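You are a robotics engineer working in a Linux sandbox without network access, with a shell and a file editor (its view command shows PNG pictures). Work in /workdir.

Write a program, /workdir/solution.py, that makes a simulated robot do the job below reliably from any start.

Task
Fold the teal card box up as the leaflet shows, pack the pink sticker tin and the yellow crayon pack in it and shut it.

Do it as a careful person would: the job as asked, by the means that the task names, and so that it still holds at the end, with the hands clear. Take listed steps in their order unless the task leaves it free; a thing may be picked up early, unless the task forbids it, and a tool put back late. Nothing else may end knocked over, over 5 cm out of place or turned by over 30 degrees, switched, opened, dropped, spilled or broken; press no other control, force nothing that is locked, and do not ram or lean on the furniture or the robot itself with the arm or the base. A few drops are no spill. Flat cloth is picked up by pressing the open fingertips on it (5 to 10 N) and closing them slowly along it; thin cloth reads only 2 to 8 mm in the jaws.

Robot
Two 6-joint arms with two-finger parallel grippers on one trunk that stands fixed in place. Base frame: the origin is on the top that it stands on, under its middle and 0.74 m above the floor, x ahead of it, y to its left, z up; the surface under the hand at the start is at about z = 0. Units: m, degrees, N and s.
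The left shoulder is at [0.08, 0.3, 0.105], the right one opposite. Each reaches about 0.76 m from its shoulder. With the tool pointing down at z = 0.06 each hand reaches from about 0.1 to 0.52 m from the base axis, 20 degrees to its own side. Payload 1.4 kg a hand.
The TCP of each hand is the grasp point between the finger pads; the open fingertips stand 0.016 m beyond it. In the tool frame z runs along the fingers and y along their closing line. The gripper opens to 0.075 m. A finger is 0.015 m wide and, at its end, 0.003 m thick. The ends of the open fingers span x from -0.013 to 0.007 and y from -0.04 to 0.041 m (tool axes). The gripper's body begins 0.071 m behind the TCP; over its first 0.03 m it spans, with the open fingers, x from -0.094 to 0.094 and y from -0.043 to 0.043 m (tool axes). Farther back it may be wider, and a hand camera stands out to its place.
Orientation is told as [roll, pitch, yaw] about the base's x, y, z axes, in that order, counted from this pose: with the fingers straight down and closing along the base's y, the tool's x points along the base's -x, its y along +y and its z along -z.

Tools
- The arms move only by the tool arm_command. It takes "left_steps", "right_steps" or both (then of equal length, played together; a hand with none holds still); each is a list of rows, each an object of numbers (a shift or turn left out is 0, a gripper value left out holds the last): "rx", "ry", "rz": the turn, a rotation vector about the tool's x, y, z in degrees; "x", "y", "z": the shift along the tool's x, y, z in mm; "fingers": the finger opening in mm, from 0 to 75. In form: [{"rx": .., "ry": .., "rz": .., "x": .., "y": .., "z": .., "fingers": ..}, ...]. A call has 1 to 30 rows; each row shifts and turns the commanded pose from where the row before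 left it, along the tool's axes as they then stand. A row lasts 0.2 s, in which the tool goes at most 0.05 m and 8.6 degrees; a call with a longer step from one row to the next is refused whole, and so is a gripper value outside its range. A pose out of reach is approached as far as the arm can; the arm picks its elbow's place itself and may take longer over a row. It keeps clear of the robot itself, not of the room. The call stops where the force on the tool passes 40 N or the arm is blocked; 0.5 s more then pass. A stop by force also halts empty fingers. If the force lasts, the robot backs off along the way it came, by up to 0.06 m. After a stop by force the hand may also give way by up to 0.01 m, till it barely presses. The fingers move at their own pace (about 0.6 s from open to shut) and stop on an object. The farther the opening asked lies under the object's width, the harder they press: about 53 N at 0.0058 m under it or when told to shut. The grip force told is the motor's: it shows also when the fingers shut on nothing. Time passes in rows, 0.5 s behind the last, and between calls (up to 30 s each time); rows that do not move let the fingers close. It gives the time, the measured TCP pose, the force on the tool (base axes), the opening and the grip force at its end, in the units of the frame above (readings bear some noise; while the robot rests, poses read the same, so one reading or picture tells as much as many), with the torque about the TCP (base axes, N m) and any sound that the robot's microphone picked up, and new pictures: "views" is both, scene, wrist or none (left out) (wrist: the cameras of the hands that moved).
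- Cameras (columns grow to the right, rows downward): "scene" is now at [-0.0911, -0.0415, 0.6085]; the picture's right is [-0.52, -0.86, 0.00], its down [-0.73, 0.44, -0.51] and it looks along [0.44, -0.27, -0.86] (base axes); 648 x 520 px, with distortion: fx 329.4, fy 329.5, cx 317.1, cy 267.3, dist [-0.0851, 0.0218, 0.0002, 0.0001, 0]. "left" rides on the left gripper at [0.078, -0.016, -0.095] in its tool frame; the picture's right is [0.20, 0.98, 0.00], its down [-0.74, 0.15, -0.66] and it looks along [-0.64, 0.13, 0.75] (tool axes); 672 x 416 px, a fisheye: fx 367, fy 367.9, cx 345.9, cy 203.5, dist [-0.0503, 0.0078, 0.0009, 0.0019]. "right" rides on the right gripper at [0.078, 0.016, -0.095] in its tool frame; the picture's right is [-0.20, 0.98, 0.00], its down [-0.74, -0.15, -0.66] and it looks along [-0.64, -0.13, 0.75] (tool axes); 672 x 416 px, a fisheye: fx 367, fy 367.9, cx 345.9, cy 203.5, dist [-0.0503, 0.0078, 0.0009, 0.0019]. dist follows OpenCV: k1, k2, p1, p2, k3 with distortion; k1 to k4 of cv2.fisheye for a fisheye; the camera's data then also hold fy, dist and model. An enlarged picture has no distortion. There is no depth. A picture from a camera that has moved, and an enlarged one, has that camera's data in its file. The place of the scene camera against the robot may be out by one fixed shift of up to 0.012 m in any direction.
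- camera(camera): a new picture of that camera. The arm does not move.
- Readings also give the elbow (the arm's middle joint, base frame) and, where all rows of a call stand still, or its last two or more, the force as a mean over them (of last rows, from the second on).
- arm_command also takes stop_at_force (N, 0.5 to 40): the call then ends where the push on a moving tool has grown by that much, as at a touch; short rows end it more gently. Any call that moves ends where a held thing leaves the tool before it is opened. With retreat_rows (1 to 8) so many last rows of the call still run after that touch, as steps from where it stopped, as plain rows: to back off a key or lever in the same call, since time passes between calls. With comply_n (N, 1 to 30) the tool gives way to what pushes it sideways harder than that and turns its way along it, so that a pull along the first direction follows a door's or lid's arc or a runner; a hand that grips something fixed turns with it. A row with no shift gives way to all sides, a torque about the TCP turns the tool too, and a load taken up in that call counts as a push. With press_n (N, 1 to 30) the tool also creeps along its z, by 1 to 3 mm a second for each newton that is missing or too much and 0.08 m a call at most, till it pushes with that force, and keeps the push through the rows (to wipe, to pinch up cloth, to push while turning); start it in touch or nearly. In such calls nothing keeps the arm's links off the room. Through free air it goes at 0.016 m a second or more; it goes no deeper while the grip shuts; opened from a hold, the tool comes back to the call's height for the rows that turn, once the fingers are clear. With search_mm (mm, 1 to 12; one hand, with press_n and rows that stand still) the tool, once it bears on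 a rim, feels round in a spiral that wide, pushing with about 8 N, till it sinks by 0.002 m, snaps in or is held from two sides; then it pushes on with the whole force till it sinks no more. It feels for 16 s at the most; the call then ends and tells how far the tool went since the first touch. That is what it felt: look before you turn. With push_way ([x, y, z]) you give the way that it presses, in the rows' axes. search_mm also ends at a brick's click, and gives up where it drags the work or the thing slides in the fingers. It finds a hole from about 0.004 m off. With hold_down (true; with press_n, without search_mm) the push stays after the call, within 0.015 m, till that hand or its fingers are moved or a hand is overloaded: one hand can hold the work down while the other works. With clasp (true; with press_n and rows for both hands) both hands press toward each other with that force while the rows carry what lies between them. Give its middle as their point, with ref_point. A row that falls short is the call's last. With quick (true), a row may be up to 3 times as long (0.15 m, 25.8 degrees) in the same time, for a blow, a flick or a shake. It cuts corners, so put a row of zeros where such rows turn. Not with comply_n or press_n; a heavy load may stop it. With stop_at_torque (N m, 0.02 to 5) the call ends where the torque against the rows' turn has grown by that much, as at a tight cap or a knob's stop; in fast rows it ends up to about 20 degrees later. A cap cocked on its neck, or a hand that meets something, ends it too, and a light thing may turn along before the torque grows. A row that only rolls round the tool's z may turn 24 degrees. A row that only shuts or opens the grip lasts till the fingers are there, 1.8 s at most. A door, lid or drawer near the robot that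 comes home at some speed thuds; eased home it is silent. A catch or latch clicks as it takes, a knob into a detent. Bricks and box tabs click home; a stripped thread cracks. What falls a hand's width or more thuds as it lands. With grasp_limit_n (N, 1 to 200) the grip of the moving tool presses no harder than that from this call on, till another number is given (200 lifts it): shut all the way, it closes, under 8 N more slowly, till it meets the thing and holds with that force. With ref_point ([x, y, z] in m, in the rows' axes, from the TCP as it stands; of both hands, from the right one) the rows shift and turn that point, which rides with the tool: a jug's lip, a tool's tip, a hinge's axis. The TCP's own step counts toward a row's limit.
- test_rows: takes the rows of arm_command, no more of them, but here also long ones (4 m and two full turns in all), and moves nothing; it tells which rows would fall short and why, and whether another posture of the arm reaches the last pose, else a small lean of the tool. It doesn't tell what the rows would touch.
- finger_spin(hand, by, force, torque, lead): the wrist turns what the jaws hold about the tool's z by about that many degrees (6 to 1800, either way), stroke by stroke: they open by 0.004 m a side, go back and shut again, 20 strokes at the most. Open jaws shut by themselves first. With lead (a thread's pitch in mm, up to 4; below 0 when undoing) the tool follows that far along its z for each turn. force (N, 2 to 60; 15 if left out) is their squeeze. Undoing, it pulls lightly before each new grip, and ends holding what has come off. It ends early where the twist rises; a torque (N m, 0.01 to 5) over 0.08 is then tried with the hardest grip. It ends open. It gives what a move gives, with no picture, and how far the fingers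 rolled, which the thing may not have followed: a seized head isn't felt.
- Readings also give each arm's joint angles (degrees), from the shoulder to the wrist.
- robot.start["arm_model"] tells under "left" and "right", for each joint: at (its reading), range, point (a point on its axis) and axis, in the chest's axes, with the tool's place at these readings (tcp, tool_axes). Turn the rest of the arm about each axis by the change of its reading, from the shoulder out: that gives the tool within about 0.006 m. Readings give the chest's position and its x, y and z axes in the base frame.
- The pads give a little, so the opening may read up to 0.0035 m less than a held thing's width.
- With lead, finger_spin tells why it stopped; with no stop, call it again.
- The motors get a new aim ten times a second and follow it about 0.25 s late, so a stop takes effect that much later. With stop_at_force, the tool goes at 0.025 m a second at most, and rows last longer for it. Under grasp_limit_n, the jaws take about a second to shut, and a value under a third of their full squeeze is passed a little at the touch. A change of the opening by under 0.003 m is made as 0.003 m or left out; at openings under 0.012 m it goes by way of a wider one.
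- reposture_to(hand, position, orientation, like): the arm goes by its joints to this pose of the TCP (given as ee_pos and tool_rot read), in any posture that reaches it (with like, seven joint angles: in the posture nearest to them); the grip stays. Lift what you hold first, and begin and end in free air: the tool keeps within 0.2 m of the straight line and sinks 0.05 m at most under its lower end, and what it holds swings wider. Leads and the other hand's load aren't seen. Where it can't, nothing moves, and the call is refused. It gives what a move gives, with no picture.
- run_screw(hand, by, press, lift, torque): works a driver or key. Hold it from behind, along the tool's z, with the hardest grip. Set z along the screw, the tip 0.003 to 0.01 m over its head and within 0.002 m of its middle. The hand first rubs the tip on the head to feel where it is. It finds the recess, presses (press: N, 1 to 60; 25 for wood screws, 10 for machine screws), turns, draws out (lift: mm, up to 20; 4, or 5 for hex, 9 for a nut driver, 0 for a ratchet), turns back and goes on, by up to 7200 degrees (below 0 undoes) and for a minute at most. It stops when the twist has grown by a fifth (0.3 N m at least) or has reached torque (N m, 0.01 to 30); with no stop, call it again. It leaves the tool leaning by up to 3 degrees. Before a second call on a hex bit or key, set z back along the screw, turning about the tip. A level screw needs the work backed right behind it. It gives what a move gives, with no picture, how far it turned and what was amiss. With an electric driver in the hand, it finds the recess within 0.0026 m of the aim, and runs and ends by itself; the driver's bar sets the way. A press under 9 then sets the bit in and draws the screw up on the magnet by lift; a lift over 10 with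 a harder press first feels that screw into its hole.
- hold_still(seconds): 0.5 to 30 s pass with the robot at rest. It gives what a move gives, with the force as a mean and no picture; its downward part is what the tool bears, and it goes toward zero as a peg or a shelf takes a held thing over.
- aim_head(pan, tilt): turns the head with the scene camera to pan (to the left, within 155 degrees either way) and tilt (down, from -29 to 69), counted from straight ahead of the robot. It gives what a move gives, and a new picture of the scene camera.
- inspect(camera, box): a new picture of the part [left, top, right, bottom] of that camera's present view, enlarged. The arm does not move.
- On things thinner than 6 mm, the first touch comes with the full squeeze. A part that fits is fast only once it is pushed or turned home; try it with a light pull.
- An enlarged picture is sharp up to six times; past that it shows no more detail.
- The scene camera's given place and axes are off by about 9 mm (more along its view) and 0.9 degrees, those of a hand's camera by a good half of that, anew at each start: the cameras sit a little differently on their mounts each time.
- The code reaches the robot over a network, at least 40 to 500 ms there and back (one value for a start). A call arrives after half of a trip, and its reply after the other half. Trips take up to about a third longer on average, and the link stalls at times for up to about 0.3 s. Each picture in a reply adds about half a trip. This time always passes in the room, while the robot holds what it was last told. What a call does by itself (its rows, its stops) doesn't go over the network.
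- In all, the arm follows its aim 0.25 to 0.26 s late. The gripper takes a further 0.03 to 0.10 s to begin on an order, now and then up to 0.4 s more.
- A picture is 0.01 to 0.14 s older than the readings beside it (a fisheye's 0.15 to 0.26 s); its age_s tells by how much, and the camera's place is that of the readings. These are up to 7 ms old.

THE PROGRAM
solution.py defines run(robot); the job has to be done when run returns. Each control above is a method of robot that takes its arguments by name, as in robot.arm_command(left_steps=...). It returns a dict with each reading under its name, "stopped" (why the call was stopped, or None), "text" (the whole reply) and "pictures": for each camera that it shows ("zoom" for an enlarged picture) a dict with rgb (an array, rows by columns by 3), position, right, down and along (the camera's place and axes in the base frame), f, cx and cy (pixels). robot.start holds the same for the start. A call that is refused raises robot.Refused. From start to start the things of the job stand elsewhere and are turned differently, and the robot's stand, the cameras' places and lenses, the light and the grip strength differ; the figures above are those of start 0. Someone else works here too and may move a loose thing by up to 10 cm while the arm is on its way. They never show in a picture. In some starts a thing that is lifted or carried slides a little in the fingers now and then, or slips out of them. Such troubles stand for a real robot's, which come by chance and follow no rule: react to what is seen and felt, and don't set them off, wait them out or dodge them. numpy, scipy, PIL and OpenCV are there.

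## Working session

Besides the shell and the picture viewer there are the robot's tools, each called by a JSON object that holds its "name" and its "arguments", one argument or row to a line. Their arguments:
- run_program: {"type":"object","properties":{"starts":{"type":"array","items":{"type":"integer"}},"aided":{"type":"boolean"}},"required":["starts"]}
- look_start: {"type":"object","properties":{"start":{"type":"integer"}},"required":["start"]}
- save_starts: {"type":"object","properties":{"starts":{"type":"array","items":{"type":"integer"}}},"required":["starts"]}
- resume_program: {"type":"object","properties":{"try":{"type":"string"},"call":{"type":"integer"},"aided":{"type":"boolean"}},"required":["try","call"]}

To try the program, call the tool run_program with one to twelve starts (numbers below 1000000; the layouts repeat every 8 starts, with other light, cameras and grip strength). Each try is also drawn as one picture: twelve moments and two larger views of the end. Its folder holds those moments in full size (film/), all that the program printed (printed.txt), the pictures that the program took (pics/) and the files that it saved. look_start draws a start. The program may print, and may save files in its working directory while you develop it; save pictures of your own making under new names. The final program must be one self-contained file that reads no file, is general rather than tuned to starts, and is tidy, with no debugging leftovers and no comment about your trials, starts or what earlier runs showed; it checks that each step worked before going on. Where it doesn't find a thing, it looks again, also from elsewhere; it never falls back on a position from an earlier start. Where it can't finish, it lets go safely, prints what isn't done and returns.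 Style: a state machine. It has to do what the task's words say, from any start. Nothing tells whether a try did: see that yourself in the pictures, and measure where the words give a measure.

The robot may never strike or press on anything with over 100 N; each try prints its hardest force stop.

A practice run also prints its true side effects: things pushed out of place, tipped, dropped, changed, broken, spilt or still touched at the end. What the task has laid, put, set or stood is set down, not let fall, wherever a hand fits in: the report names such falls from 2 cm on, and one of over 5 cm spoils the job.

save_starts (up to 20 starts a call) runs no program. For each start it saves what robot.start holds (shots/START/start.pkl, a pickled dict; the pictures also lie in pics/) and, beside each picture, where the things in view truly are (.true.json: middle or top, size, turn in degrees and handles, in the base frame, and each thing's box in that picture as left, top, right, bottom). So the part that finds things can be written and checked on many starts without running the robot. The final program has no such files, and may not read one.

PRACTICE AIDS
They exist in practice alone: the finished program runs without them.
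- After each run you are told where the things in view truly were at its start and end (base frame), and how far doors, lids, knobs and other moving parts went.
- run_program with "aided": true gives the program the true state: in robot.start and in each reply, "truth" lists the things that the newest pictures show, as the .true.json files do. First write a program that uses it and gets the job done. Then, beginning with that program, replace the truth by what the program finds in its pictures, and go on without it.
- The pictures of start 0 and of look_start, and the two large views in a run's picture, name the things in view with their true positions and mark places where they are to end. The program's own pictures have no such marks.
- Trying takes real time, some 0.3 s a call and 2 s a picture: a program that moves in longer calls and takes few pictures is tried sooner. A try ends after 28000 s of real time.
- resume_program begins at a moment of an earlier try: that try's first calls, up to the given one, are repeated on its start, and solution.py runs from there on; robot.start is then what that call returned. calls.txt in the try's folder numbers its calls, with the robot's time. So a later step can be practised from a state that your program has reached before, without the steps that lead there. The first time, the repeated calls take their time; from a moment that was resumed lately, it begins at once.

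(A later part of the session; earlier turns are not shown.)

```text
truly, parts that move: teal card box right back ear turns from 90 (shut) to 0 (open) degrees: 0 at the start, -78.6 to 172 on the way, 90.8 at the end; teal card box right lid wing turns from 90 (shut) to 0 (open) degrees: 0 at the start, 0 to 172 on the way, 95.5 at the end; teal card box right side turns from 90 (shut) to 0 (open) degrees: -0 at the start, -0 to 161.3 on the way, 90.6 at the end; teal card box back wall turns from 90 (shut) to 0 (open) degrees: -0 at the start, -6.3 to 90.5 on the way, 87.9 at the end; teal card box lid turns from 90 (shut) to 0 (open) degrees: 0 at the start, -7.7 to 92.8 on the way, 92.8 at the end; teal card box lid flap turns from 90 (shut) to 0 (open) degrees: 0 at the start, 0 to 110.9 on the way, 87.1 at the end; teal card box right front ear turns from 90 (shut) to 0 (open) degrees: -0 at the start, -78.7 to 162.3 on the way, 89.6 at the end; teal card box left lid wing turns from 90 (shut) to 0 (open) degrees: 0 at the start, -0.1 to 172 on the way, 93.8 at the end
The box is folded, packed and shut.

start 51: the program ran to its end; ended at 1912 s after 790 calls; force stops 0; side effects: none; picture: runs/086_start51/film.png
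truly, at the start (base frame, m): teal card box middle [0.19, 0.111, 0.002], turned -8.0 degrees; pink sticker tin middle [0.059, -0.168, 0.009], turned 31.0 degrees; teal card box inside top [0.19, 0.113, 0.003], turned -8.0 degrees; yellow crayon pack middle [0.21, -0.225, 0.008], turned 27.0 degrees; card box leaflet middle [0.52, 0.224, 0.133], turned -87.0 degrees; teal card box right lid wing middle [0.329, 0.313, 0.002], turned to 0.0 degrees (shut 90.0, open 0.0); teal card box right back ear middle [0.324, 0.201, 0.002], turned to 0.0 degrees (shut 90.0, open 0.0); teal card box lid middle [0.221, 0.325, 0.002], turned to 0.0 degrees (shut 90.0, open 0.0); teal card box back wall middle [0.206, 0.221, 0.002], turned to -0.0 degrees (shut 90.0, open 0.0); teal card box lid flap middle [0.235, 0.425, 0.002], turned to 0.0 degrees (shut 90.0, open 0.0); teal card box right side middle [0.309, 0.094, 0.002], turned to -0.0 degrees (shut 90.0, open 0.0); teal card box left lid wing middle [0.113, 0.344, 0.002], turned to 0.0 degrees (shut 90.0, open 0.0); teal card box right front ear middle [0.294, -0.012, 0.002], turned to -0.0 degrees (shut 90.0, open 0.0); teal card box left back ear middle [0.086, 0.235, 0.002], turned to 0.0 degrees (shut 90.0, open 0.0); teal card box inner wall middle [0.165, -0.062, 0.002], turned to -0.0 degrees (shut 90.0, open 0.0); teal card box wall top middle [0.17, -0.03, 0.002], turned to -0.0 degrees (shut 90.0, open 0.0)
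truly, at the end (base frame, m): teal card box middle [0.198, -0.07, 0.002], turned -35.0 degrees; pink sticker tin middle [0.234, -0.086, 0.012], turned 56.0 degrees; yellow crayon pack middle [0.17, -0.047, 0.011], turned 56.0 degrees; card box leaflet middle [0.523, 0.224, 0.133], turned -88.0 degrees; teal card box wall top middle [0.153, -0.135, 0.06], turned to 81.4 degrees (shut 90.0, open 0.0); teal card box right side middle [0.273, -0.123, 0.031], turned to 89.5 degrees (shut 90.0, open 0.0); teal card box right lid wing middle [0.271, -0.116, 0.035], turned to 93.5 degrees (shut 90.0, open 0.0); teal card box front wall middle [0.151, -0.138, 0.031], turned to 89.6 degrees (shut 90.0, open 0.0); teal card box inner wall middle [0.155, -0.132, 0.032], turned to 97.8 degrees (shut 90.0, open 0.0); teal card box lid flap middle [0.158, -0.128, 0.031], turned to 86.4 degrees (shut 90.0, open 0.0); teal card box lid middle [0.202, -0.065, 0.058], turned to 93.5 degrees (shut 90.0, open 0.0); teal card box left front ear middle [0.102, -0.099, 0.031], turned to 89.6 degrees (shut 90.0, open 0.0); teal card box right back ear middle [0.294, -0.042, 0.031], turned to 89.5 degrees (shut 90.0, open 0.0); teal card box left back ear middle [0.191, 0.03, 0.031], turned to 89.6 degrees (shut 90.0, open 0.0); teal card box back wall middle [0.245, -0.003, 0.031], turned to 87.9 degrees (shut 90.0, open 0.0); teal card box left lid wing middle [0.13, -0.018, 0.035], turned to 93.9 degrees (shut 90.0, open 0.0)
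truly, parts that move: teal card box right lid wing turns from 90 (shut) to 0 (open) degrees: 0 at the start, 0 to 172 on the way, 93.5 at the end; teal card box right back ear turns from 90 (shut) to 0 (open) degrees: 0 at the start, -72.1 to 172 on the way, 89.5 at the end; teal card box lid turns from 90 (shut) to 0 (open) degrees: 0 at the start, -2.3 to 93.5 on the way, 93.5 at the end; teal card box back wall turns from 90 (shut) to 0 (open) degrees: -0 at the start, -2.9 to 90.5 on the way, 87.9 at the end; teal card box lid flap turns from 90 (shut) to 0 (open) degrees: 0 at the start, 0 to 106.8 on the way, 86.4 at the end; teal card box right side turns from 90 (shut) to 0 (open) degrees: -0 at the start, -0 to 159.6 on the way, 89.5 at the end; teal card box left lid wing turns from 90 (shut) to 0 (open) degrees: 0 at the start, 0 to 172 on the way, 93.9 at the end; teal card box right front ear turns from 90 (shut) to 0 (open) degrees: -0 at the start, -72.1 to 158 on the way, 89.6 at the end
The box is folded, packed and shut.

start 55: the program ran to its end; ended at 1539 s after 638 calls; force stops 1, the hardest at 40 N; side effects: mail box left dust is still touched; picture: runs/086_start55/film.png
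truly, at the start (base frame, m): teal card box middle [0.261, -0.219, 0.002], turned 52.0 degrees; pink sticker tin middle [0.365, -0.549, 0.009], turned 10.0 degrees; teal card box inside top [0.26, -0.218, 0.003], turned 52.0 degrees; yellow crayon pack middle [0.508, -0.425, 0.008], turned 57.0 degrees; teal card box left front ear middle [0.273, -0.38, 0.002], turned to -0.0 degrees (shut 90.0, open 0.0); teal card box left side middle [0.188, -0.315, 0.002], turned to 0.0 degrees (shut 90.0, open 0.0); teal card box left back ear middle [0.103, -0.249, 0.002], turned to 0.0 degrees (shut 90.0, open 0.0); teal card box front wall middle [0.349, -0.287, 0.002], turned to -0.0 degrees (shut 90.0, open 0.0); card box leaflet middle [0.46, -0.025, 0.133], turned -54.0 degrees; teal card box wall top middle [0.375, -0.307, 0.002], turned to -0.0 degrees (shut 90.0, open 0.0); teal card box right lid wing middle [0.154, 0.002, 0.002], turned to 0.0 degrees (shut 90.0, open 0.0); teal card box inner wall middle [0.4, -0.326, 0.002], turned to -0.0 degrees (shut 90.0, open 0.0); teal card box right back ear middle [0.25, -0.058, 0.002], turned to 0.0 degrees (shut 90.0, open 0.0); teal card box back wall middle [0.174, -0.151, 0.002], turned to -0.0 degrees (shut 90.0, open 0.0); teal card box left lid wing middle [0.021, -0.171, 0.002], turned to 0.0 degrees (shut 90.0, open 0.0); teal card box right side middle [0.335, -0.124, 0.002], turned to -0.0 degrees (shut 90.0, open 0.0)
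truly, at the end (base frame, m): teal card box middle [0.321, -0.226, 0.002], turned 63.0 degrees; pink sticker tin middle [0.399, -0.61, 0.009], turned 10.0 degrees; teal card box inside top [0.319, -0.226, 0.004], turned 63.0 degrees; yellow crayon pack middle [0.606, -0.546, 0.008], turned 58.0 degrees; teal card box left side middle [0.279, -0.308, 0.032], turned to 88.8 degrees (shut 90.0, open 0.0); teal card box left front ear middle [0.362, -0.318, 0.031], turned to 89.6 degrees (shut 90.0, open 0.0); teal card box wall top middle [0.391, -0.262, 0.06], turned to 81.8 degrees (shut 90.0, open 0.0); teal card box left back ear middle [0.224, -0.247, 0.033], turned to 93.0 degrees (shut 90.0, open 0.0); teal card box inner wall middle [0.388, -0.261, 0.032], turned to 97.4 degrees (shut 90.0, open 0.0); teal card box front wall middle [0.394, -0.264, 0.031], turned to 89.6 degrees (shut 90.0, open 0.0); teal card box right front ear middle [0.419, -0.207, 0.03], turned to 89.6 degrees (shut 90.0, open 0.0); teal card box back wall middle [0.222, -0.176, 0.002], turned to -2.5 degrees (shut 90.0, open 0.0); teal card box right back ear middle [0.281, -0.137, 0.032], turned to 93.0 degrees (shut 90.0, open 0.0); teal card box right side middle [0.363, -0.145, 0.032], turned to 90.9 degrees (shut 90.0, open 0.0); card box leaflet middle [0.462, -0.023, 0.133], turned -53.0 degrees; teal card box right lid wing middle [0.165, -0.05, 0.024], turned to 92.8 degrees (shut 90.0, open 0.0)
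truly, parts that move: teal card box left front ear turns from 90 (shut) to 0 (open) degrees: -0 at the start, -26.8 to 152.5 on the way, 89.6 at the end; teal card box left side turns from 90 (shut) to 0 (open) degrees: 0 at the start, 0 to 147.8 on the way, 88.8 at the end; teal card box left back ear turns from 90 (shut) to 0 (open) degrees: 0 at the start, -31 to 172 on the way, 93 at the end; teal card box front wall turns from 90 (shut) to 0 (open) degrees: -0 at the start, -0.1 to 90.6 on the way, 89.6 at the end; teal card box wall top turns from 90 (shut) to 0 (open) degrees: -0 at the start, -0.9 to 82.4 on the way, 81.8 at the end; teal card box right lid wing turns from 90 (shut) to 0 (open) degrees: 0 at the start, 0 to 172 on the way, 92.8 at the end; teal card box inner wall turns from 90 (shut) to 0 (open) degrees: -0 at the start, -0 to 124 on the way, 97.4 at the end; teal card box right back ear turns from 90 (shut) to 0 (open) degrees: 0 at the start, -77.4 to 172 on the way, 93 at the end
fold_sides: right arm: stopped in row 3 (right hand): the force on the tool passed its limit at 40 N (the readings are from after the stop); the commanded pose is now the measured one
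raise_back_wall: no hand can reach
raise_back_wall: no hand can reach
raise_back_wall: no hand can reach
raise_back_wall: no hand can reach
raise_back_wall: no hand can reach
raise_back_wall: no hand can reach
raise_back_wall: no hand can reach
raise_back_wall: no hand can reach
raise_back_wall: no hand can reach
raise_back_wall: no hand can reach
raise_back_wall: the lid has withstood 10 tries
Not done: raise back wall, pack, shut
```

```bash
cd /workdir; for s in 47 49 55; do echo == $s; grep -n "SLIDE\|^MOVE\|HITCH\|^--\|STOPPED" runs/086_start$s/out.txt | sed 's/np.float64//g' | cut -c1-125 | awk -v s=$s 'BEGIN{n=0} {L[n++]=$0} END{for(i=0;i<n;i++) if (L[i]~/SLIDE/ || i>n-48 && i<n-22) print L[i]}'; done
```

```text
== 47
79:SLIDE yellow crayon pack [ 496.6 -430.3   57. ] [  90. -120.    0.] 99.3 30.8
88:SLIDE pink sticker tin [ 350.  -557.6    8.3] [ 30. -60.   0.] 84.5 0.3
276:MOVE [ 311.9 -250.9   29.3] 0.0
277:-- Carry lid 20.0 right  call 690
280:-- PushLid lid 11.5 left (0, (110.0), 75, 0, -1) [ -0. -79.] call 700
286:-- Pack pink sticker tin 7.1 right  call 716
297:MOVE None -12.0
298:MOVE None -12.0
299:-- Pack yellow crayon pack -12.0 None  call 737
300:HITCH pack no hand can reach
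304:MOVE None -12.0
305:MOVE None -12.0
306:-- Pack yellow crayon pack -12.0 None  call 742
307:HITCH pack no hand can reach
311:MOVE None -12.0
312:MOVE None -12.0
313:-- Pack yellow crayon pack -12.0 None  call 747
314:HITCH pack no hand can reach
318:MOVE None -12.0
319:MOVE None -12.0
320:-- Pack yellow crayon pack -12.0 None  call 752
321:HITCH pack no hand can reach
325:MOVE None -12.0
326:MOVE None -12.0
327:-- Pack yellow crayon pack -12.0 None  call 757
328:HITCH pack no hand can reach
332:MOVE None -12.0
== 49
8:SLIDE yellow crayon pack [ 314.2 -128.5   34.4] [   0. -240.    0.] 11.6 1.2
14:SLIDE pink sticker tin [  50.4 -154.9  160.8] [150. -90.   0.] 40.3 6.6
276:-- LiftLid lid 13.1 right (-1, 105, 0, 8, -1) [-0.  0.] call 697
283:MOVE [346.5 -81.8  56.4] 8.0
284:-- Carry lid 20.0 right  call 716
288:-- PushLid lid 10.7 left (45, (96.0), 75, 0, -1) [  0. -79.] call 726
293:MOVE None -12.0
294:MOVE None -12.0
295:-- Pack pink sticker tin -12.0 None  call 741
296:HITCH pack no hand can reach
299:MOVE None -12.0
300:MOVE None -12.0
301:-- Pack pink sticker tin -12.0 None  call 743
302:HITCH pack no hand can reach
305:MOVE None -12.0
306:MOVE None -12.0
307:-- Pack pink sticker tin -12.0 None  call 745
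308:HITCH pack no hand can reach
311:MOVE None -12.0
312:MOVE None -12.0
313:-- Pack pink sticker tin -12.0 None  call 747
314:HITCH pack no hand can reach
317:MOVE None -12.0
318:MOVE None -12.0
319:-- Pack pink sticker tin -12.0 None  call 749
320:HITCH pack no hand can reach
323:MOVE None -12.0
== 55
68:SLIDE yellow crayon pack [ 496.3 -428.    57.4] [  90. -120.    0.] 96.0 30.8
77:SLIDE pink sticker tin [ 353.1 -550.7    3.8] [ 30. -60.   0.] 96.0 21.2
220:-- LiftEdge lid flap 18.8 right (-30, 0, 1, 45) call 562
224:-- FoldOver lid flap 17.5 left (0, -30, 0, -1) [ -0. 175.] call 575
231:MOVE None -12.0
232:MOVE [216.4 -90.2  31.7] -8.5
236:-- LiftLid lid -12.0 None (1, 85, 40, 0, 1) call 598
237:HITCH raise_back_wall no hand can reach
239:MOVE [ 297.9 -233.    69. ] -7.5
240:-- Carry lid 20.0 right  call 599
245:MOVE None -12.0
246:MOVE None -12.0
247:-- LiftLid lid -12.0 None (1, 85, 40, 0, 1) call 611
248:HITCH raise_back_wall no hand can reach
251:MOVE None -12.0
252:MOVE None -12.0
253:-- LiftLid lid -12.0 None (1, 85, 40, 0, 1) call 614
254:HITCH raise_back_wall no hand can reach
257:MOVE None -12.0
258:MOVE None -12.0
259:-- LiftLid lid -12.0 None (1, 85, 40, 0, 1) call 617
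260:HITCH raise_back_wall no hand can reach
263:MOVE None -12.0
264:MOVE None -12.0
265:-- LiftLid lid -12.0 None (1, 85, 40, 0, 1) call 620
266:HITCH raise_back_wall no hand can reach
269:MOVE None -12.0
```

```bash
cd /workdir; grep -n "STOPPED\|LEAFLET" runs/086_*/out.txt | cut -c1-260; grep -n "forearm on" -B12 -A25 runs/086_start41/out.txt | cut -c1-170
```

```text
runs/086_start40/out.txt:27:STOPPED call 84 [[25.7, -13.0, 0.0, 136.0, 65.7, 86.1, 112.3], [0.4, -3.2, 17.4]] ['do:1471', 'lay:1452']
runs/086_start40/out.txt:37:STOPPED call 116 [[52.3, 40.4, 0.0, 82.6, 52.4, 37.9, 9.2], [-0.2, 0.2, 3.4]] ['perform:2211', 'do:1408']
runs/086_start40/out.txt:47:STOPPED call 146 [[51.9, 37.8, 0.0, 87.1, 52.4, 37.7, 6.7], [-2.0, -0.2, 6.0]] ['perform:2211', 'do:1408']
runs/086_start41/out.txt:43:STOPPED call 116 [[38.3, 2.7, 0.0, 121.9, 59.4, 77.8, -18.9], [2.6, -1.7, 14.8]] ['do:1471', 'lay:1452']
runs/086_start41/out.txt:242:STOPPED call 633 [[107.7, 19.3, 0.0, 170.6, -76.8, 169.3, -82.1], [-0.7, 1.1, 7.3]] ['travel:2615', 'travel:526']
runs/086_start41/out.txt:244:STOPPED call 636 [[122.3, 28.9, 0.0, 136.1, 74.3, 164.4, 43.0], [7.4, 8.0, 20.9]] ['let_go:2231', 'back_off:492']
runs/086_start42/out.txt:52:STOPPED call 145 [[43.1, 37.5, 0.0, 88.7, 62.7, 37.3, -5.5], [-1.8, 0.0, 3.8]] ['perform:2211', 'do:1408']
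runs/086_start42/out.txt:58:STOPPED call 160 [[42.5, 31.4, 0.0, 98.9, 58.9, 37.4, -5.8], [1.7, -1.2, 3.7]] ['perform:2211', 'do:1408']
runs/086_start42/out.txt:64:STOPPED call 175 [[43.2, 52.3, 0.0, 65.2, 85.8, 38.9, -13.8], [-0.3, -1.5, 3.9]] ['perform:2211', 'do:1408']
runs/086_start42/out.txt:92:LEAFLET MOVED [4. 4. 2.]
runs/086_start44/out.txt:165:STOPPED call 453 [[75.8, 30.2, 0.0, 104.1, 85.6, 128.7, 46.8], [0.7, 0.2, 6.6]] ['perform:2211', 'do:1408']
runs/086_start45/out.txt:33:STOPPED call 100 [[11.5, -13.1, 0.0, 139.6, 61.0, 73.6, 111.9], [0.7, -6.0, 15.4]] ['do:1471', 'lay:1452']
runs/086_start45/out.txt:43:STOPPED call 130 [[55.7, 35.4, 0.0, 90.7, 50.9, 35.7, 7.7], [1.0, -0.9, 4.3]] ['perform:2211', 'do:1408']
runs/086_start45/out.txt:53:STOPPED call 158 [[55.7, 35.3, 0.0, 91.6, 48.9, 34.7, 9.5], [0.6, -1.5, 4.2]] ['perform:2211', 'do:1408']
runs/086_start45/out.txt:87:STOPPED call 232 [[54.8, 36.9, 0.0, 88.6, 49.9, 35.3, 9.7], [1.6, -0.7, 5.2]] ['perform:2211', 'do:1408']
runs/086_start45/out.txt:104:STOPPED call 270 [[54.6, 36.2, 0.0, 89.5, 48.9, 35.4, 10.3], [0.2, 0.1, 5.3]] ['perform:2211', 'do:1408']
runs/086_start45/out.txt:132:STOPPED call 330 [[53.9, 35.7, 0.0, 90.6, 47.7, 35.6, 11.7], [0.6, -1.0, 4.7]] ['perform:2211', 'do:1408']
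runs/086_start45/out.txt:146:LEAFLET MOVED [12.  3. -1.]
runs/086_start45/out.txt:177:LEAFLET MOVED [17.  3.  0.]
runs/086_start45/out.txt:183:LEAFLET MOVED [6. 1. 0.]
runs/086_start46/out.txt:37:STOPPED call 122 [[74.2, 3.2, 0.0, 125.5, 46.6, 91.3, -15.2], [-0.2, -1.9, 5.2]] ['perform:2211', 'do:1401']
runs/086_start46/out.txt:134:STOPPED call 376 [[37.5, 26.2, 0.0, 83.0, 64.7, 86.2, 79.7], [-0.7, 2.0, 7.4], [70.4, 27.6, 0.0, 77.2, 74.9, 111.6, 92.0], [-1.5, -9.8, -6.5]] ['do:1576', 'back_off:492']
runs/086_start46/out.txt:136:STOPPED call 381 [[36.8, 24.2, 0.0, 84.8, 63.1, 84.3, 79.2], [-1.4, 2.5, 3.5], [71.3, 28.2, 0.0, 74.3, 78.5, 111.7, 93.1], [-2.2, -12.2, -10.2]] ['let_go:2231', 'back_off:492']
runs/086_start47/out.txt:65:STOPPED call 173 [[-20.3, 20.3, 0.0, 108.7, 71.2, 77.9, 10.1], [2.1, -3.6, 9.0]] ['perform:2211', 'do:1475']
runs/086_start47/out.txt:96:LEAFLET MOVED [2. 2. 1.]
runs/086_start47/out.txt:104:LEAFLET MOVED [3. 5. 1.]
runs/086_start47/out.txt:112:STOPPED call 290 [[-7.2, 17.0, 0.0, 129.0, -20.1, 112.7, 114.8], [1.3, 0.3, 2.4]] ['perform:2211', 'do:1408']
runs/086_start47/out.txt:202:STOPPED call 512 [[83.8, -39.9, 0.0, 155.3, 38.9, 87.3, -56.6], [-0.8, -0.3, 6.8]] ['do:1461', 'take:1186']
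runs/086_start49/out.txt:114:LEAFLET MOVED [2. 1. 1.]
runs/086_start49/out.txt:252:STOPPED call 637 [[51.7, 24.4, 0.0, 109.0, 55.1, 37.6, -7.7], [1.0, 1.3, 4.8]] ['perform:2211', 'do:1408']
runs/086_start51/out.txt:312:LEAFLET MOVED [ 3.  0. -1.]
runs/086_start55/out.txt:49:STOPPED call 142 [[-13.8, 20.6, 0.0, 110.0, 71.4, 73.3, 6.1], [4.1, -4.7, 12.0]] ['perform:2211', 'do:1475']
runs/086_start55/out.txt:52:LEAFLET MOVED [2. 2. 1.]
231-   hold l tip [-1.1  2.   2.5] lag [-0.8  2.4  0.2] F [ 1.2 -0.2 17.7] gap 0.0 box 373 -83 80 0 
232-   gripped r tip [-88.1 244.2  27.6] lag [ 0.4 -0.6  0.1] F [0.1 0.4 1. ] gap 2.8 box 373 -83 80 0 llw=90
233-   up r tip [-91.9 114.8 155. ] lag [-7.7 10.5 -1.3] F [-0.5  0.6 -4.7] gap 3.6 box 374 -85 81 0 bw=70 l=-3 llw=86
234-   bent r tip [-91.9 143.7 127.5] lag [-8.  13.6  3.4] F [-0.6  0.5  5.5] gap 3.8 box 374 -85 81 0 bw=28 l=39 llw=85
235-   back r tip [-88.8 183.2 113.4] lag [-3.1 -0.2  0.6] F [-1.7  0.   1.3] gap 3.6 box 374 -85 81 0 bw=26 l=17
236-   look 410 0.89 at [374. -85.  81.] err [11.6 -1.4  0.3] wt-3 iw+4 bw-5 l+6 | bw=25 l=14 | STATE 621 19m
237-MOVE [380.6 -84.9  62.9] 9.0
238--- Carry lid 20.0 right  call 621
239-   gripped r tip [-90.5   2.6  34. ] lag [-0.   2.5  0.5] F [ 0.5 -0.1  0.3] gap 2.4 box 374 -86 81 0 
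240-   look 480 0.90 at [370. -85.  63.] err [12.4 -0.7  0. ] wt-3 iw+4 |  | STATE 631 20m
241--- PushLid lid 12.6 left (45, np.float64(124.0), 88, 0, -1) [ -0. -79.] call 631
242-STOPPED call 633 [[107.7, 19.3, 0.0, 170.6, -76.8, 169.3, -82.1], [-0.7, 1.1, 7.3]] ['travel:2615', 'travel:526']
243:HITCH raise_back_wall left arm: stopped in row 28 (left hand): the arm was blocked (forearm on the robot's body); the commanded pose is now the measured one
244-STOPPED call 636 [[122.3, 28.9, 0.0, 136.1, 74.3, 164.4, 43.0], [7.4, 8.0, 20.9]] ['let_go:2231', 'back_off:492']
245-   look 480 0.90 at [370. -85.  63.] err [12.3 -0.6  0. ] wt-3 iw+4 |  | STATE 641 20m
246-MOVE None 5.0
247--- PushLid lid 5.0 left (45, np.float64(124.0), 75, 12, -1) [  0. -79.] call 641
248-   hold r tip [ -1.6 -81.9  36. ] lag [-0.3 -1.   0. ] F [ 1.2 -1.9  1.4] gap 0.0 box 369 -83 63 0 
249-HITCH raise_back_wall the holding hand has missed the box
250-   look 475 0.89 at [369. -83.  63.] err [11.6 -1.2  0.2] iw+3 |  | STATE 654 21m
251--- PushLid lid 7.2 left (45, np.float64(124.0), 75, 12, -1) [  0. -79.] call 654
252-   hold r tip [ -0.1 -81.6  38.4] lag [0.7 0.2 0. ] F [ 1.  -1.3  1.5] gap 0.0 box 367 -81 63 0 
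253-HITCH raise_back_wall the holding hand has missed the box
254-   look 471 0.91 at [367. -81.  63.] err [11.4 -1.2  0.5]  |  | STATE 667 21m
255-MOVE [321.6 -84.9  23.5] -1.3
256--- Carry lid 20.0 right  call 667
257-   gripped r tip [-90.6  -0.4  33.7] lag [-0.5  0.1  0.2] F [ 0.5 -1.7  1.2] gap 2.4 box 366 -82 63 0 
258-   look 495 0.96 at [312. -85.  23.] err [10.9 -1.8  0.4] l-3 lf+4 |  | STATE 677 22m
259--- PushLid lid 4.8 left (45, np.float64(96.0), 88, 12, 1) [ -0. -79.] call 677
260-   hold r tip [  0.4 -77.5  59.6] lag [0.4 1.5 0. ] F [-0.2 -3.5 11.7] gap 0.0 box 312 -85 23 0 
261-   pushed l tip [ 43.5  27.8 140.5] lag [-1.8  0.5  2.4] F [-1.7  2.8 -0.1] gap 0.0 box 312 -85 23 0 bw=90 l=34
262-   look 534 0.95 at [311. -85.  23.] err [11.5 -1.2  0.4]  | bw=34 | STATE 689 22m
263-   locate pink sticker tin (array([ 232.6, -250.1,  162.1]), np.float64(1.3)) [0.221, -0.25, 0.009] -18.0
264-SLIDE pink sticker tin [ 232.6 -250.1  162.1] [-120.  150.    0.] 28.6 1.0
265--- Slide pink sticker tin 13.0 right  call 690
266-   item (array([ 227.6, -253.3,  161.8]), np.float64(1.8018026750380858)) [ 232.6 -250.1  162.1] [0.221, -0.25, 0.009] -18.0
267-   look 537 0.95 at [311. -85.  23.] err [11.5 -1.2  0.4]  |  | STATE 700 22m
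268-   locate pink sticker tin (array([105.5, -94.4, 161.9]), np.float64(0.7)) [0.094, -0.094, 0.009] -18.0
```

```bash
cd /workdir; sed -n 215,386p src/a_geom.py; sed -n 630,642p runs/086_start41/calls.txt
```

```text
    "inner wall": ("wall top", 0, 6.8, 0, mirrored([(88.8, 0), (86, 56.5), (68, 56.5), (66.4, 59.5), (34.6, 59.5), (32.6, 56.5)])),
    "back wall": ("base", 0, 81.6, 0, mirrored([(92, 0), (92, 58.2)])),
    "lid": ("back wall", 0, 58.2, 0, mirrored([(87.9, 0), (87.9, 153.2)])),
    "right lid wing": ("lid", 87.9, 77, -90, wing(-1)),
    "left lid wing": ("lid", -87.9, 77, 90, wing(1)),
    "lid flap": ("lid", 0, 153.2, 0, mirrored([(82.5, 0), (70.8, 49.6)])),
}
SIDES = ("right side", "left side")
EARS = ("right back ear", "left back ear", "right front ear", "left front ear")
FRONT = ("front wall", "wall top", "inner wall")
HINGES = ("back wall", "lid")
LID_PARTS = ("right lid wing", "left lid wing", "lid flap")
LID_SWING = [dict(zip(HINGES, angles)) for angles in ((0, 0), (20, 20), (37, 16), (45, 35), (51, 54), (70, 45), (88, 37), (88, 58), (88, 76), (89, 91))]
CARD = 3.0
HOME = np.eye(4)
CREASE = {name: shift(x, y) @ spin("z", way) for name, (_, x, y, way, _) in PANELS.items()}
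OUTLINE = {name: np.array(panel[4], float) for name, panel in PANELS.items()}
EDGE = {name: outline[:, 1].max() for name, outline in OUTLINE.items()} | {"inner wall": 56.5}


class Box:
    """Where the box lies and how far each crease is folded."""

    def __init__(self, place, folds=None):
        self.place = place
        self.folds = dict.fromkeys(PANELS, 0.0) | (folds or {})

    def changed(self, place=None, folds=None):
        return Box(self.place if place is None else place, self.folds | (folds or {}))

    def frames(self):
        frames = {None: self.place @ shift(z=CARD / 2)}
        for name, panel in PANELS.items():
            frames[name] = frames[panel[0]] @ CREASE[name] @ spin("x", self.folds[name])
        del frames[None]
        return frames

    def crease(self, name):
        """The panel's frame as it would be with its own crease flat."""
        return self.frames()[name] @ spin("x", -self.folds[name])

    def edge_height(self, name):
        return carry(self.frames()[name], [0, EDGE[name], -CARD / 2])[2]

    def corners(self):
        return {name: carry(frame, np.c_[OUTLINE[name], np.zeros(len(OUTLINE[name]))]) for name, frame in self.frames().items()}

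    def blocks(self, skip=(), flat_too=False):
        """The panels that stand up from the table, as (frame, half sizes)."""
        out, corners = [], self.corners()
        for name, frame in self.frames().items():
            if name not in skip and (flat_too or corners[name][:, 2].max() > 6):
                low, high = OUTLINE[name].min(0), OUTLINE[name].max(0)
                out.append((frame @ shift(*(low + high) / 2), np.r_[(high - low) / 2, CARD / 2]))
        return out


# ---------------------------------------------------------------- keeping clear

MAST_ROOM, MAST_LEAN = 48.0, 0.1
FOOT_PLATE = np.array([48.0, 112.0, 48.0])
IS_LINK = np.arange(len(BALL_RADII)) >= HAND_COUNT
GUARDED_RADII = BALL_RADII + np.r_[np.zeros(HAND_COUNT), 0, 0, 0, 0, 0, 10, 0, 0, 0, 0, 0, 0, 4, 18]
ARM_ROOM = (GUARDED_RADII[:, None] + GUARDED_RADII + np.where(IS_LINK[:, None] | IS_LINK, 24.0, 10.0)).astype(np.float32)


def squares_apart(these, those):
    return np.maximum(dot(these, these)[..., None] + dot(those, those)[..., None, :] - 2 * these @ those.swapaxes(-1, -2), 0)


def arms_apart(mine, theirs):
    """Least distance between each of a stack of one arm's covers and one cover of the other arm."""
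    return (np.sqrt(squares_apart(mine, theirs)) - ARM_ROOM).min((1, 2, 3))


class Room:
    """What an arm keeps clear of: blocks (frame, half sizes), the table, the robot's body and the other arm.

    barred: (hand, joint angles) that an arm has failed to get to.
    """

    def __init__(self, blocks, offsets, other=None, barred=()):
        self.blocks, self.offsets, self.other, self.barred = blocks, offsets, other, barred
        self.frames = np.array([inverse(frame)[:3] for frame, _ in blocks], np.float32).reshape(-1, 3, 4).transpose(1, 2, 0)
        self.halves = np.array([half for _, half in blocks], np.float32).reshape(-1, 3).T

    def including(self, blocks, other=None):
        return Room(self.blocks + blocks, self.offsets, other, self.barred)

    def reluctance(self, hand, joints):
        """A cost for each list of joint angles that comes near barred ones."""
        return sum(np.maximum(10 - np.abs(joints - barred).max(-1).min(-1) / 4, 0) for whose, barred in self.barred if whose == hand)

    def distances(self, points):
        """From each point to each block."""
        flat = points.reshape(-1, 3).astype(np.float32)
        outside = [np.abs(flat @ row[:3] + row[3]) - half for row, half in zip(self.frames, self.halves)]
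        distances = np.sqrt(sum(np.maximum(part, 0) ** 2 for part in outside)) + np.minimum(functools.reduce(np.maximum, outside), 0)
        return distances.reshape(*points.shape[:-1], len(self.blocks))

    def distance(self, points):
        return self.distances(points).min(-1, initial=np.inf)

    def covers(self, hand, joints, gap):
        """For each row of joint angles, the arm's balls as they lie and as the robot, which guards itself, reads them."""
        joints = np.atleast_2d(joints)
        return np.stack([balls(hand, joints, gap), balls(hand, joints - self.offsets[hand], gap)], 1)

    def joint_room(self, hand, joints):
        return np.minimum(joint_room(joints) + 1, joint_room(joints - self.offsets[hand]))

    def clearances(self, hand, joints, gap, touching=False):
        """For each row of joint angles, the least distance from each thing; with touching, the fingers may meet the table."""
        covers = self.covers(hand, joints, gap)
        true, read = covers[:, 0], covers[:, 1]
        height = true[..., 2] + np.where(np.arange(len(BALL_RADII)) < FINGER_COUNT, 100.0 * touching, 0.0)
        body, grip = np.hypot(read[..., 0] + MAST_LEAN * read[..., 2], read[..., 1]) - MAST_ROOM, read[:, :HAND_COUNT]
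        own = np.sqrt(squares_apart(read[:, HAND_COUNT:HAND_COUNT + 5], grip).min(1)) - 66
        feet = [np.linalg.norm(np.maximum(np.abs(grip - foot) - FOOT_PLATE, 0), axis=-1) for foot in FOOT.values()]
        body[:, :HAND_COUNT] = np.min([body[:, :HAND_COUNT], own, *feet], 0)
        return np.column_stack([(np.dstack([self.distances(true), height, body]) - BALL_RADII[:, None]).min(1), 4 * self.joint_room(hand, joints)]
                               + ([] if self.other is None else [arms_apart(covers, self.other)]))

    def clearance(self, hand, joints, gap, touching=False):
        return self.clearances(hand, joints, gap, touching).min(1)


def joint_line(a, b, step=2.5):
    return np.linspace(a, b, int(np.abs((b - a) * [1.3, 1.3, 1, 0.7, 0.7, 0.5]).max() / step) + 2)


def find_way(room, hand, start, goal, gap, want):
    """Joint angles that lead from start to goal clear of the room, or None."""
    ends = np.array([start, goal])
    at_ends = np.minimum(room.clearances(hand, ends, gap) - 1.5, want)

    def free(a, b):
        line = joint_line(a, b)
        away = np.abs(line[:, None] - ends).max(-1)[..., None]
        return ((room.clearances(hand, line, gap) >= np.minimum(want, (at_ends + 0.6 * np.maximum(away - 2, 0)).min(1))).all()
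                and np.abs(joints_for(hand, pose_at(hand, line)) - line).max() < 1)

    def shortened(way):
        out, i = [way[0]], 0
        while i < len(way) - 1:
            i = next((j for j in range(len(way) - 1, i + 1, -1) if free(way[i], way[j])), i + 1)
            out.append(way[i])
        return out

    if free(start, goal):
        return [start, goal]
    for rise in (40, 80, 140):
        lifted = np.clip(joints_for(hand, shift(z=rise) @ pose_at(hand, ends)), JOINT_RANGE[:, 0] + 7, JOINT_RANGE[:, 1] - 7)
        way = [start, *lifted, goal]
        if all(free(a, b) for a, b in zip(way, way[1:])):
            return shortened(way)
    sides = np.array([shift(*way) for way in itertools.product((-45, 0, 45), (-45, 0, 45), (0, 45))])
    trees = [[[end]] + [[end, near] for near in joints_for(hand, sides @ pose_at(hand, end)) if free(end, near)] for end in ends]
    low = np.maximum(ends.min(0) - [35, 45, 45, 60, 50, 40], JOINT_RANGE[:, 0] + 4)
    high = np.minimum(ends.max(0) + [35, 15, 30, 30, 50, 40], JOINT_RANGE[:, 1] - 4)
    for turn in range(1200):
        mine, theirs = trees[turn % 2], trees[1 - turn % 2]
        target = CHANCE.uniform(low, high)
        branch = min(mine, key=lambda way: np.linalg.norm(way[-1] - target))
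        target = branch[-1] + unit(target - branch[-1]) * CHANCE.uniform(8, 45)
        if free(branch[-1], target):
            mine.append(branch + [target])
            nearest = min(theirs, key=lambda way: np.linalg.norm(way[-1] - target))
            if free(target, nearest[-1]):
                way = mine[-1] + nearest[::-1]
                return shortened(way if turn % 2 == 0 else way[::-1])
    return None
630 1543.1 s arm_command
631 1543.3 s inspect
632 1556.0 s arm_command
633 1563.0 s arm_command
634 1563.8 s arm_command
635 1565.1 s arm_command
636 1567.1 s arm_command
637 1569.0 s arm_command
638 1570.0 s reposture_to
639 1577.9 s arm_command
640 1582.2 s arm_command
641 1582.4 s inspect
642 1597.4 s arm_command
```

```bash
cd /workdir; sed -n 24,66p runs/086_start45/out.txt | cut -c1-165; echo ...;  sed -n 126,184p runs/086_start45/out.txt | grep "^--\|look\|MOVE\|HITCH" | cut -c1-150
```

```text
   look 335 1.00 at [ 182. -140.   -9.] err [8.8 0.6 0.3]  | rs=28 | STATE 87 3m
-- FoldOver right side 16.7 right (30, -30, 12, 1) [-50.  60.] call 87
   hold l tip [-51.9  61.1   3.9] lag [-1.9  1.1  0. ] F [ 0.1  2.6 17.3] gap 0.0 box 182 -140 -9 0 
   landed r tip [30.8 32.6 19.1] lag [ 0.8  0.5 -0.3] F [0.5 0.6 0.3] gap 36.0 box 182 -140 -9 0 
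   error 1.8 1.8
   hooked r tip [31.6 27.  25.6] lag [ 1.6  3.9 -2.4] F [0.6 3.4 1. ] gap 36.0 box 182 -141 -9 0 rs=32
   over 95 r tip [29.1 -2.9 48.6] lag [-0.9 20.  -7.5] F [1.6 5.3 1.7] gap 36.2 box 181 -141 -9 0 rs=73
   over 115 r tip [ 28.3 -34.9  44.7] lag [-1.7 17.7 -5. ] F [-0.5  3.7 -0.5] gap 36.2 box 181 -141 -9 0 rs=121
   over 135 r tip [ 27.7 -45.9  36.4] lag [-2.3 19.4 -2.1] F [5.  7.4 8.6] gap 36.2 box 181 -141 -9 0 rfe=-5 rbe=-5 rs=138
STOPPED call 100 [[11.5, -13.1, 0.0, 139.6, 61.0, 73.6, 111.9], [0.7, -6.0, 15.4]] ['do:1471', 'lay:1452']
HITCH fold_sides right arm: stopped in row 5 (right hand): the force on the tool passed its limit at 49 N (the readings are from after the stop); the commanded pose 
   look 367 0.99 at [ 176. -143.  -12.] err [9.1 0.8 0.4]  | rs=84 rfe=-12 rbe=-12 | STATE 112 3m
MOVE [230.8 -12.8  37.1] 8.2
-- Carry lid 16.6 right  call 112
   gripped r tip [ 96.4 -40.1  34.2] lag [ 1.3 -0.   0.9] F [-1.1 -0.6  0.8] gap 2.6 box 176 -143 -12 0 
   look 362 0.99 at [225. -17.  36.] err [8.2 1.9 0.5]  |  | STATE 122 4m
-- LiftEdge left side 19.4 left (-15, 0, -1, 45) call 122
   pinch l tip [-12.2  29.8  -0. ] lag [2.8 0.1 0. ] F [-0.2  0.2 20.2] gap 65.3 box 222 -18 36 0 
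   roll l tip [-13.2  16.4  24.8] lag [1.8 7.7 0.2] F [-1.1  0.3  6.1] gap 58.3 box 222 -19 36 0 ls=8
STOPPED call 130 [[55.7, 35.4, 0.0, 90.7, 50.9, 35.7, 7.7], [1.0, -0.9, 4.3]] ['perform:2211', 'do:1408']
HITCH fold_sides left arm: row 1 (row 1: the arm can't take that pose from this posture; short by 0.0 m and 3.0 degrees)
   look 368 1.00 at [223. -17.  36.] err [8.3 1.  0.3]  | ls=8 | STATE 137 4m
-- LiftEdge left side 11.2 right (-15, 0, 1, 33) call 137
   pinch r tip [-16.1  27.7   1.2] lag [-1.1 -1.9  0. ] F [ 3.1  3.9 19.7] gap 63.5 box 222 -19 36 0 
   roll r tip [-16.6  23.6  22.9] lag [-1.6  8.7  2.9] F [0.2 3.3 5.5] gap 55.4 box 222 -18 37 0 ls=10
   look 367 0.99 at [224. -16.  37.] err [8.3 1.6 0.5]  |  | STATE 150 5m
-- LiftEdge left side 15.9 left (-15, 0, -1, 45) call 150
   pinch l tip [-13.6  30.1  -0.4] lag [1.4 0.4 0. ] F [-0.6  0.7 22.8] gap 62.9 box 221 -17 37 0 
   roll l tip [-14.6  17.8  23.6] lag [0.4 8.7 0.3] F [-1.3  0.3  6.3] gap 55.4 box 221 -18 37 0 
STOPPED call 158 [[55.7, 35.3, 0.0, 91.6, 48.9, 34.7, 9.5], [0.6, -1.5, 4.2]] ['perform:2211', 'do:1408']
HITCH fold_sides left arm: row 1 (row 1: the arm can't take that pose from this posture; short by 0.0 m and 4.0 degrees)
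   look 370 0.99 at [226. -11.  38.] err [8.5 1.1 0.6]  |  | STATE 165 5m
-- FoldOver left side 15.5 right (15, -30, -12, 1) [ 50. -60.] call 165
   hold l tip [ 48.8 -58.1   4.1] lag [-1.2  1.9  0.1] F [ 1.2  2.4 16.6] gap 0.0 box 226 -11 38 0 
   landed r tip [14.6 42.1 12.5] lag [-0.3 -1.   0.5] F [ 0.9 -0.2  0.6] gap 35.7 box 226 -11 38 0 
   error -5.9 -5.9
   hooked r tip [13.6 37.5 13.5] lag [-1.4  4.8 -4.6] F [-0.7  1.4 -0.6] gap 35.7 box 226 -11 38 0 
   over 95 r tip [ 13.8 -18.7  62.6] lag [-1.2 -1.2 -0.6] F [ 0.4  1.2 -1.6] gap 35.7 box 226 -11 38 0 
   over 115 r tip [ 14.3 -32.7  55.4] lag [-0.7  0.1 -0.7] F [-0.9  1.4 -1. ] gap 35.7 box 226 -11 38 0 
   over 135 r tip [ 14.6 -41.9  46.6] lag [-0.4 -0.7 -1.2] F [0.2 0.9 0.4] gap 35.7 box 226 -11 38 0 
   over 180 r tip [ 14.8 -59.8  20.2] lag [-0.2 -1.4 -0.4] F [ 0.2 -0.4  1.5] gap 35.7 box 226 -11 38 0 
   press r tip [ 14.1 -58.1   4. ] lag [-0.9  0.2 -0.1] F [-0.5  4.8 24.8] gap 35.7 box 227 -11 38 0 
   look 375 0.99 at [227. -11.  38.] err [7.7 1.1 0.4]  |  | STATE 188 6m
...
   look 367 0.98 at [227.  -6.  41.] err [7.6 1.  0.3]  |  | STATE 322 10m
-- LiftEdge left side 17.2 left (-30, 0, -1, 45) call 322
HITCH fold_sides left arm: row 1 (row 1: the arm can't take that pose from this posture; short by 0.0 m and 3.0 degrees)
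   look 364 0.99 at [226.  -3.  42.] err [8.3 0.9 0.4]  |  | STATE 337 10m
-- FoldOver left side 9.3 right (0, -30, 0, 1) [ 50. -60.] call 337
   look 376 0.99 at [245.  18.  38.] err [8.4 1.2 0.6]  | ls=55 | STATE 360 11m
LEAFLET MOVED [12.  3. -1.]
-- FoldOver left side 13.8 right (15, -30, -12, 1) [ 50. -60.] call 360
   look 471 0.98 at [246.  18.  39.] err [7.8 1.4 0.3]  | ls=91 lfe=-42 lbe=-42 | STATE 382 12m
-- TurnEar right back ear 16.7 left ((0, -1), (0, -1)) [ -50. -110.] call 382
   look 500 0.97 at [245.  16.  38.] err [8.4 1.8 0.6]  | rs=75 rbe=93 | STATE 405 13m
-- TurnEar left back ear 16.4 left ((0, -1), (0, -1)) [  50. -110.] call 405
   look 506 0.99 at [260.   8.  41.] err [8.4 1.7 0.5]  | rfe=-8 lbe=53 | STATE 428 13m
-- TurnEar left back ear 16.2 left (None, (12, -1)) [  50. -110.] call 428
   look 507 0.98 at [266.   7.  41.] err [8.4 1.4 0.5]  | ls=83 lbe=94 | STATE 445 14m
LEAFLET MOVED [17.  3.  0.]
-- LiftEdge inner wall 17.9 right (40, 0, -1, 45) call 445
   look 509 0.98 at [265.   5.  41.] err [8.6 1.3 0.6]  | iw=13 | STATE 458 14m
LEAFLET MOVED [6. 1. 0.]
-- LiftEdge inner wall 15.8 right (40, 0, -1, 45) call 458
```

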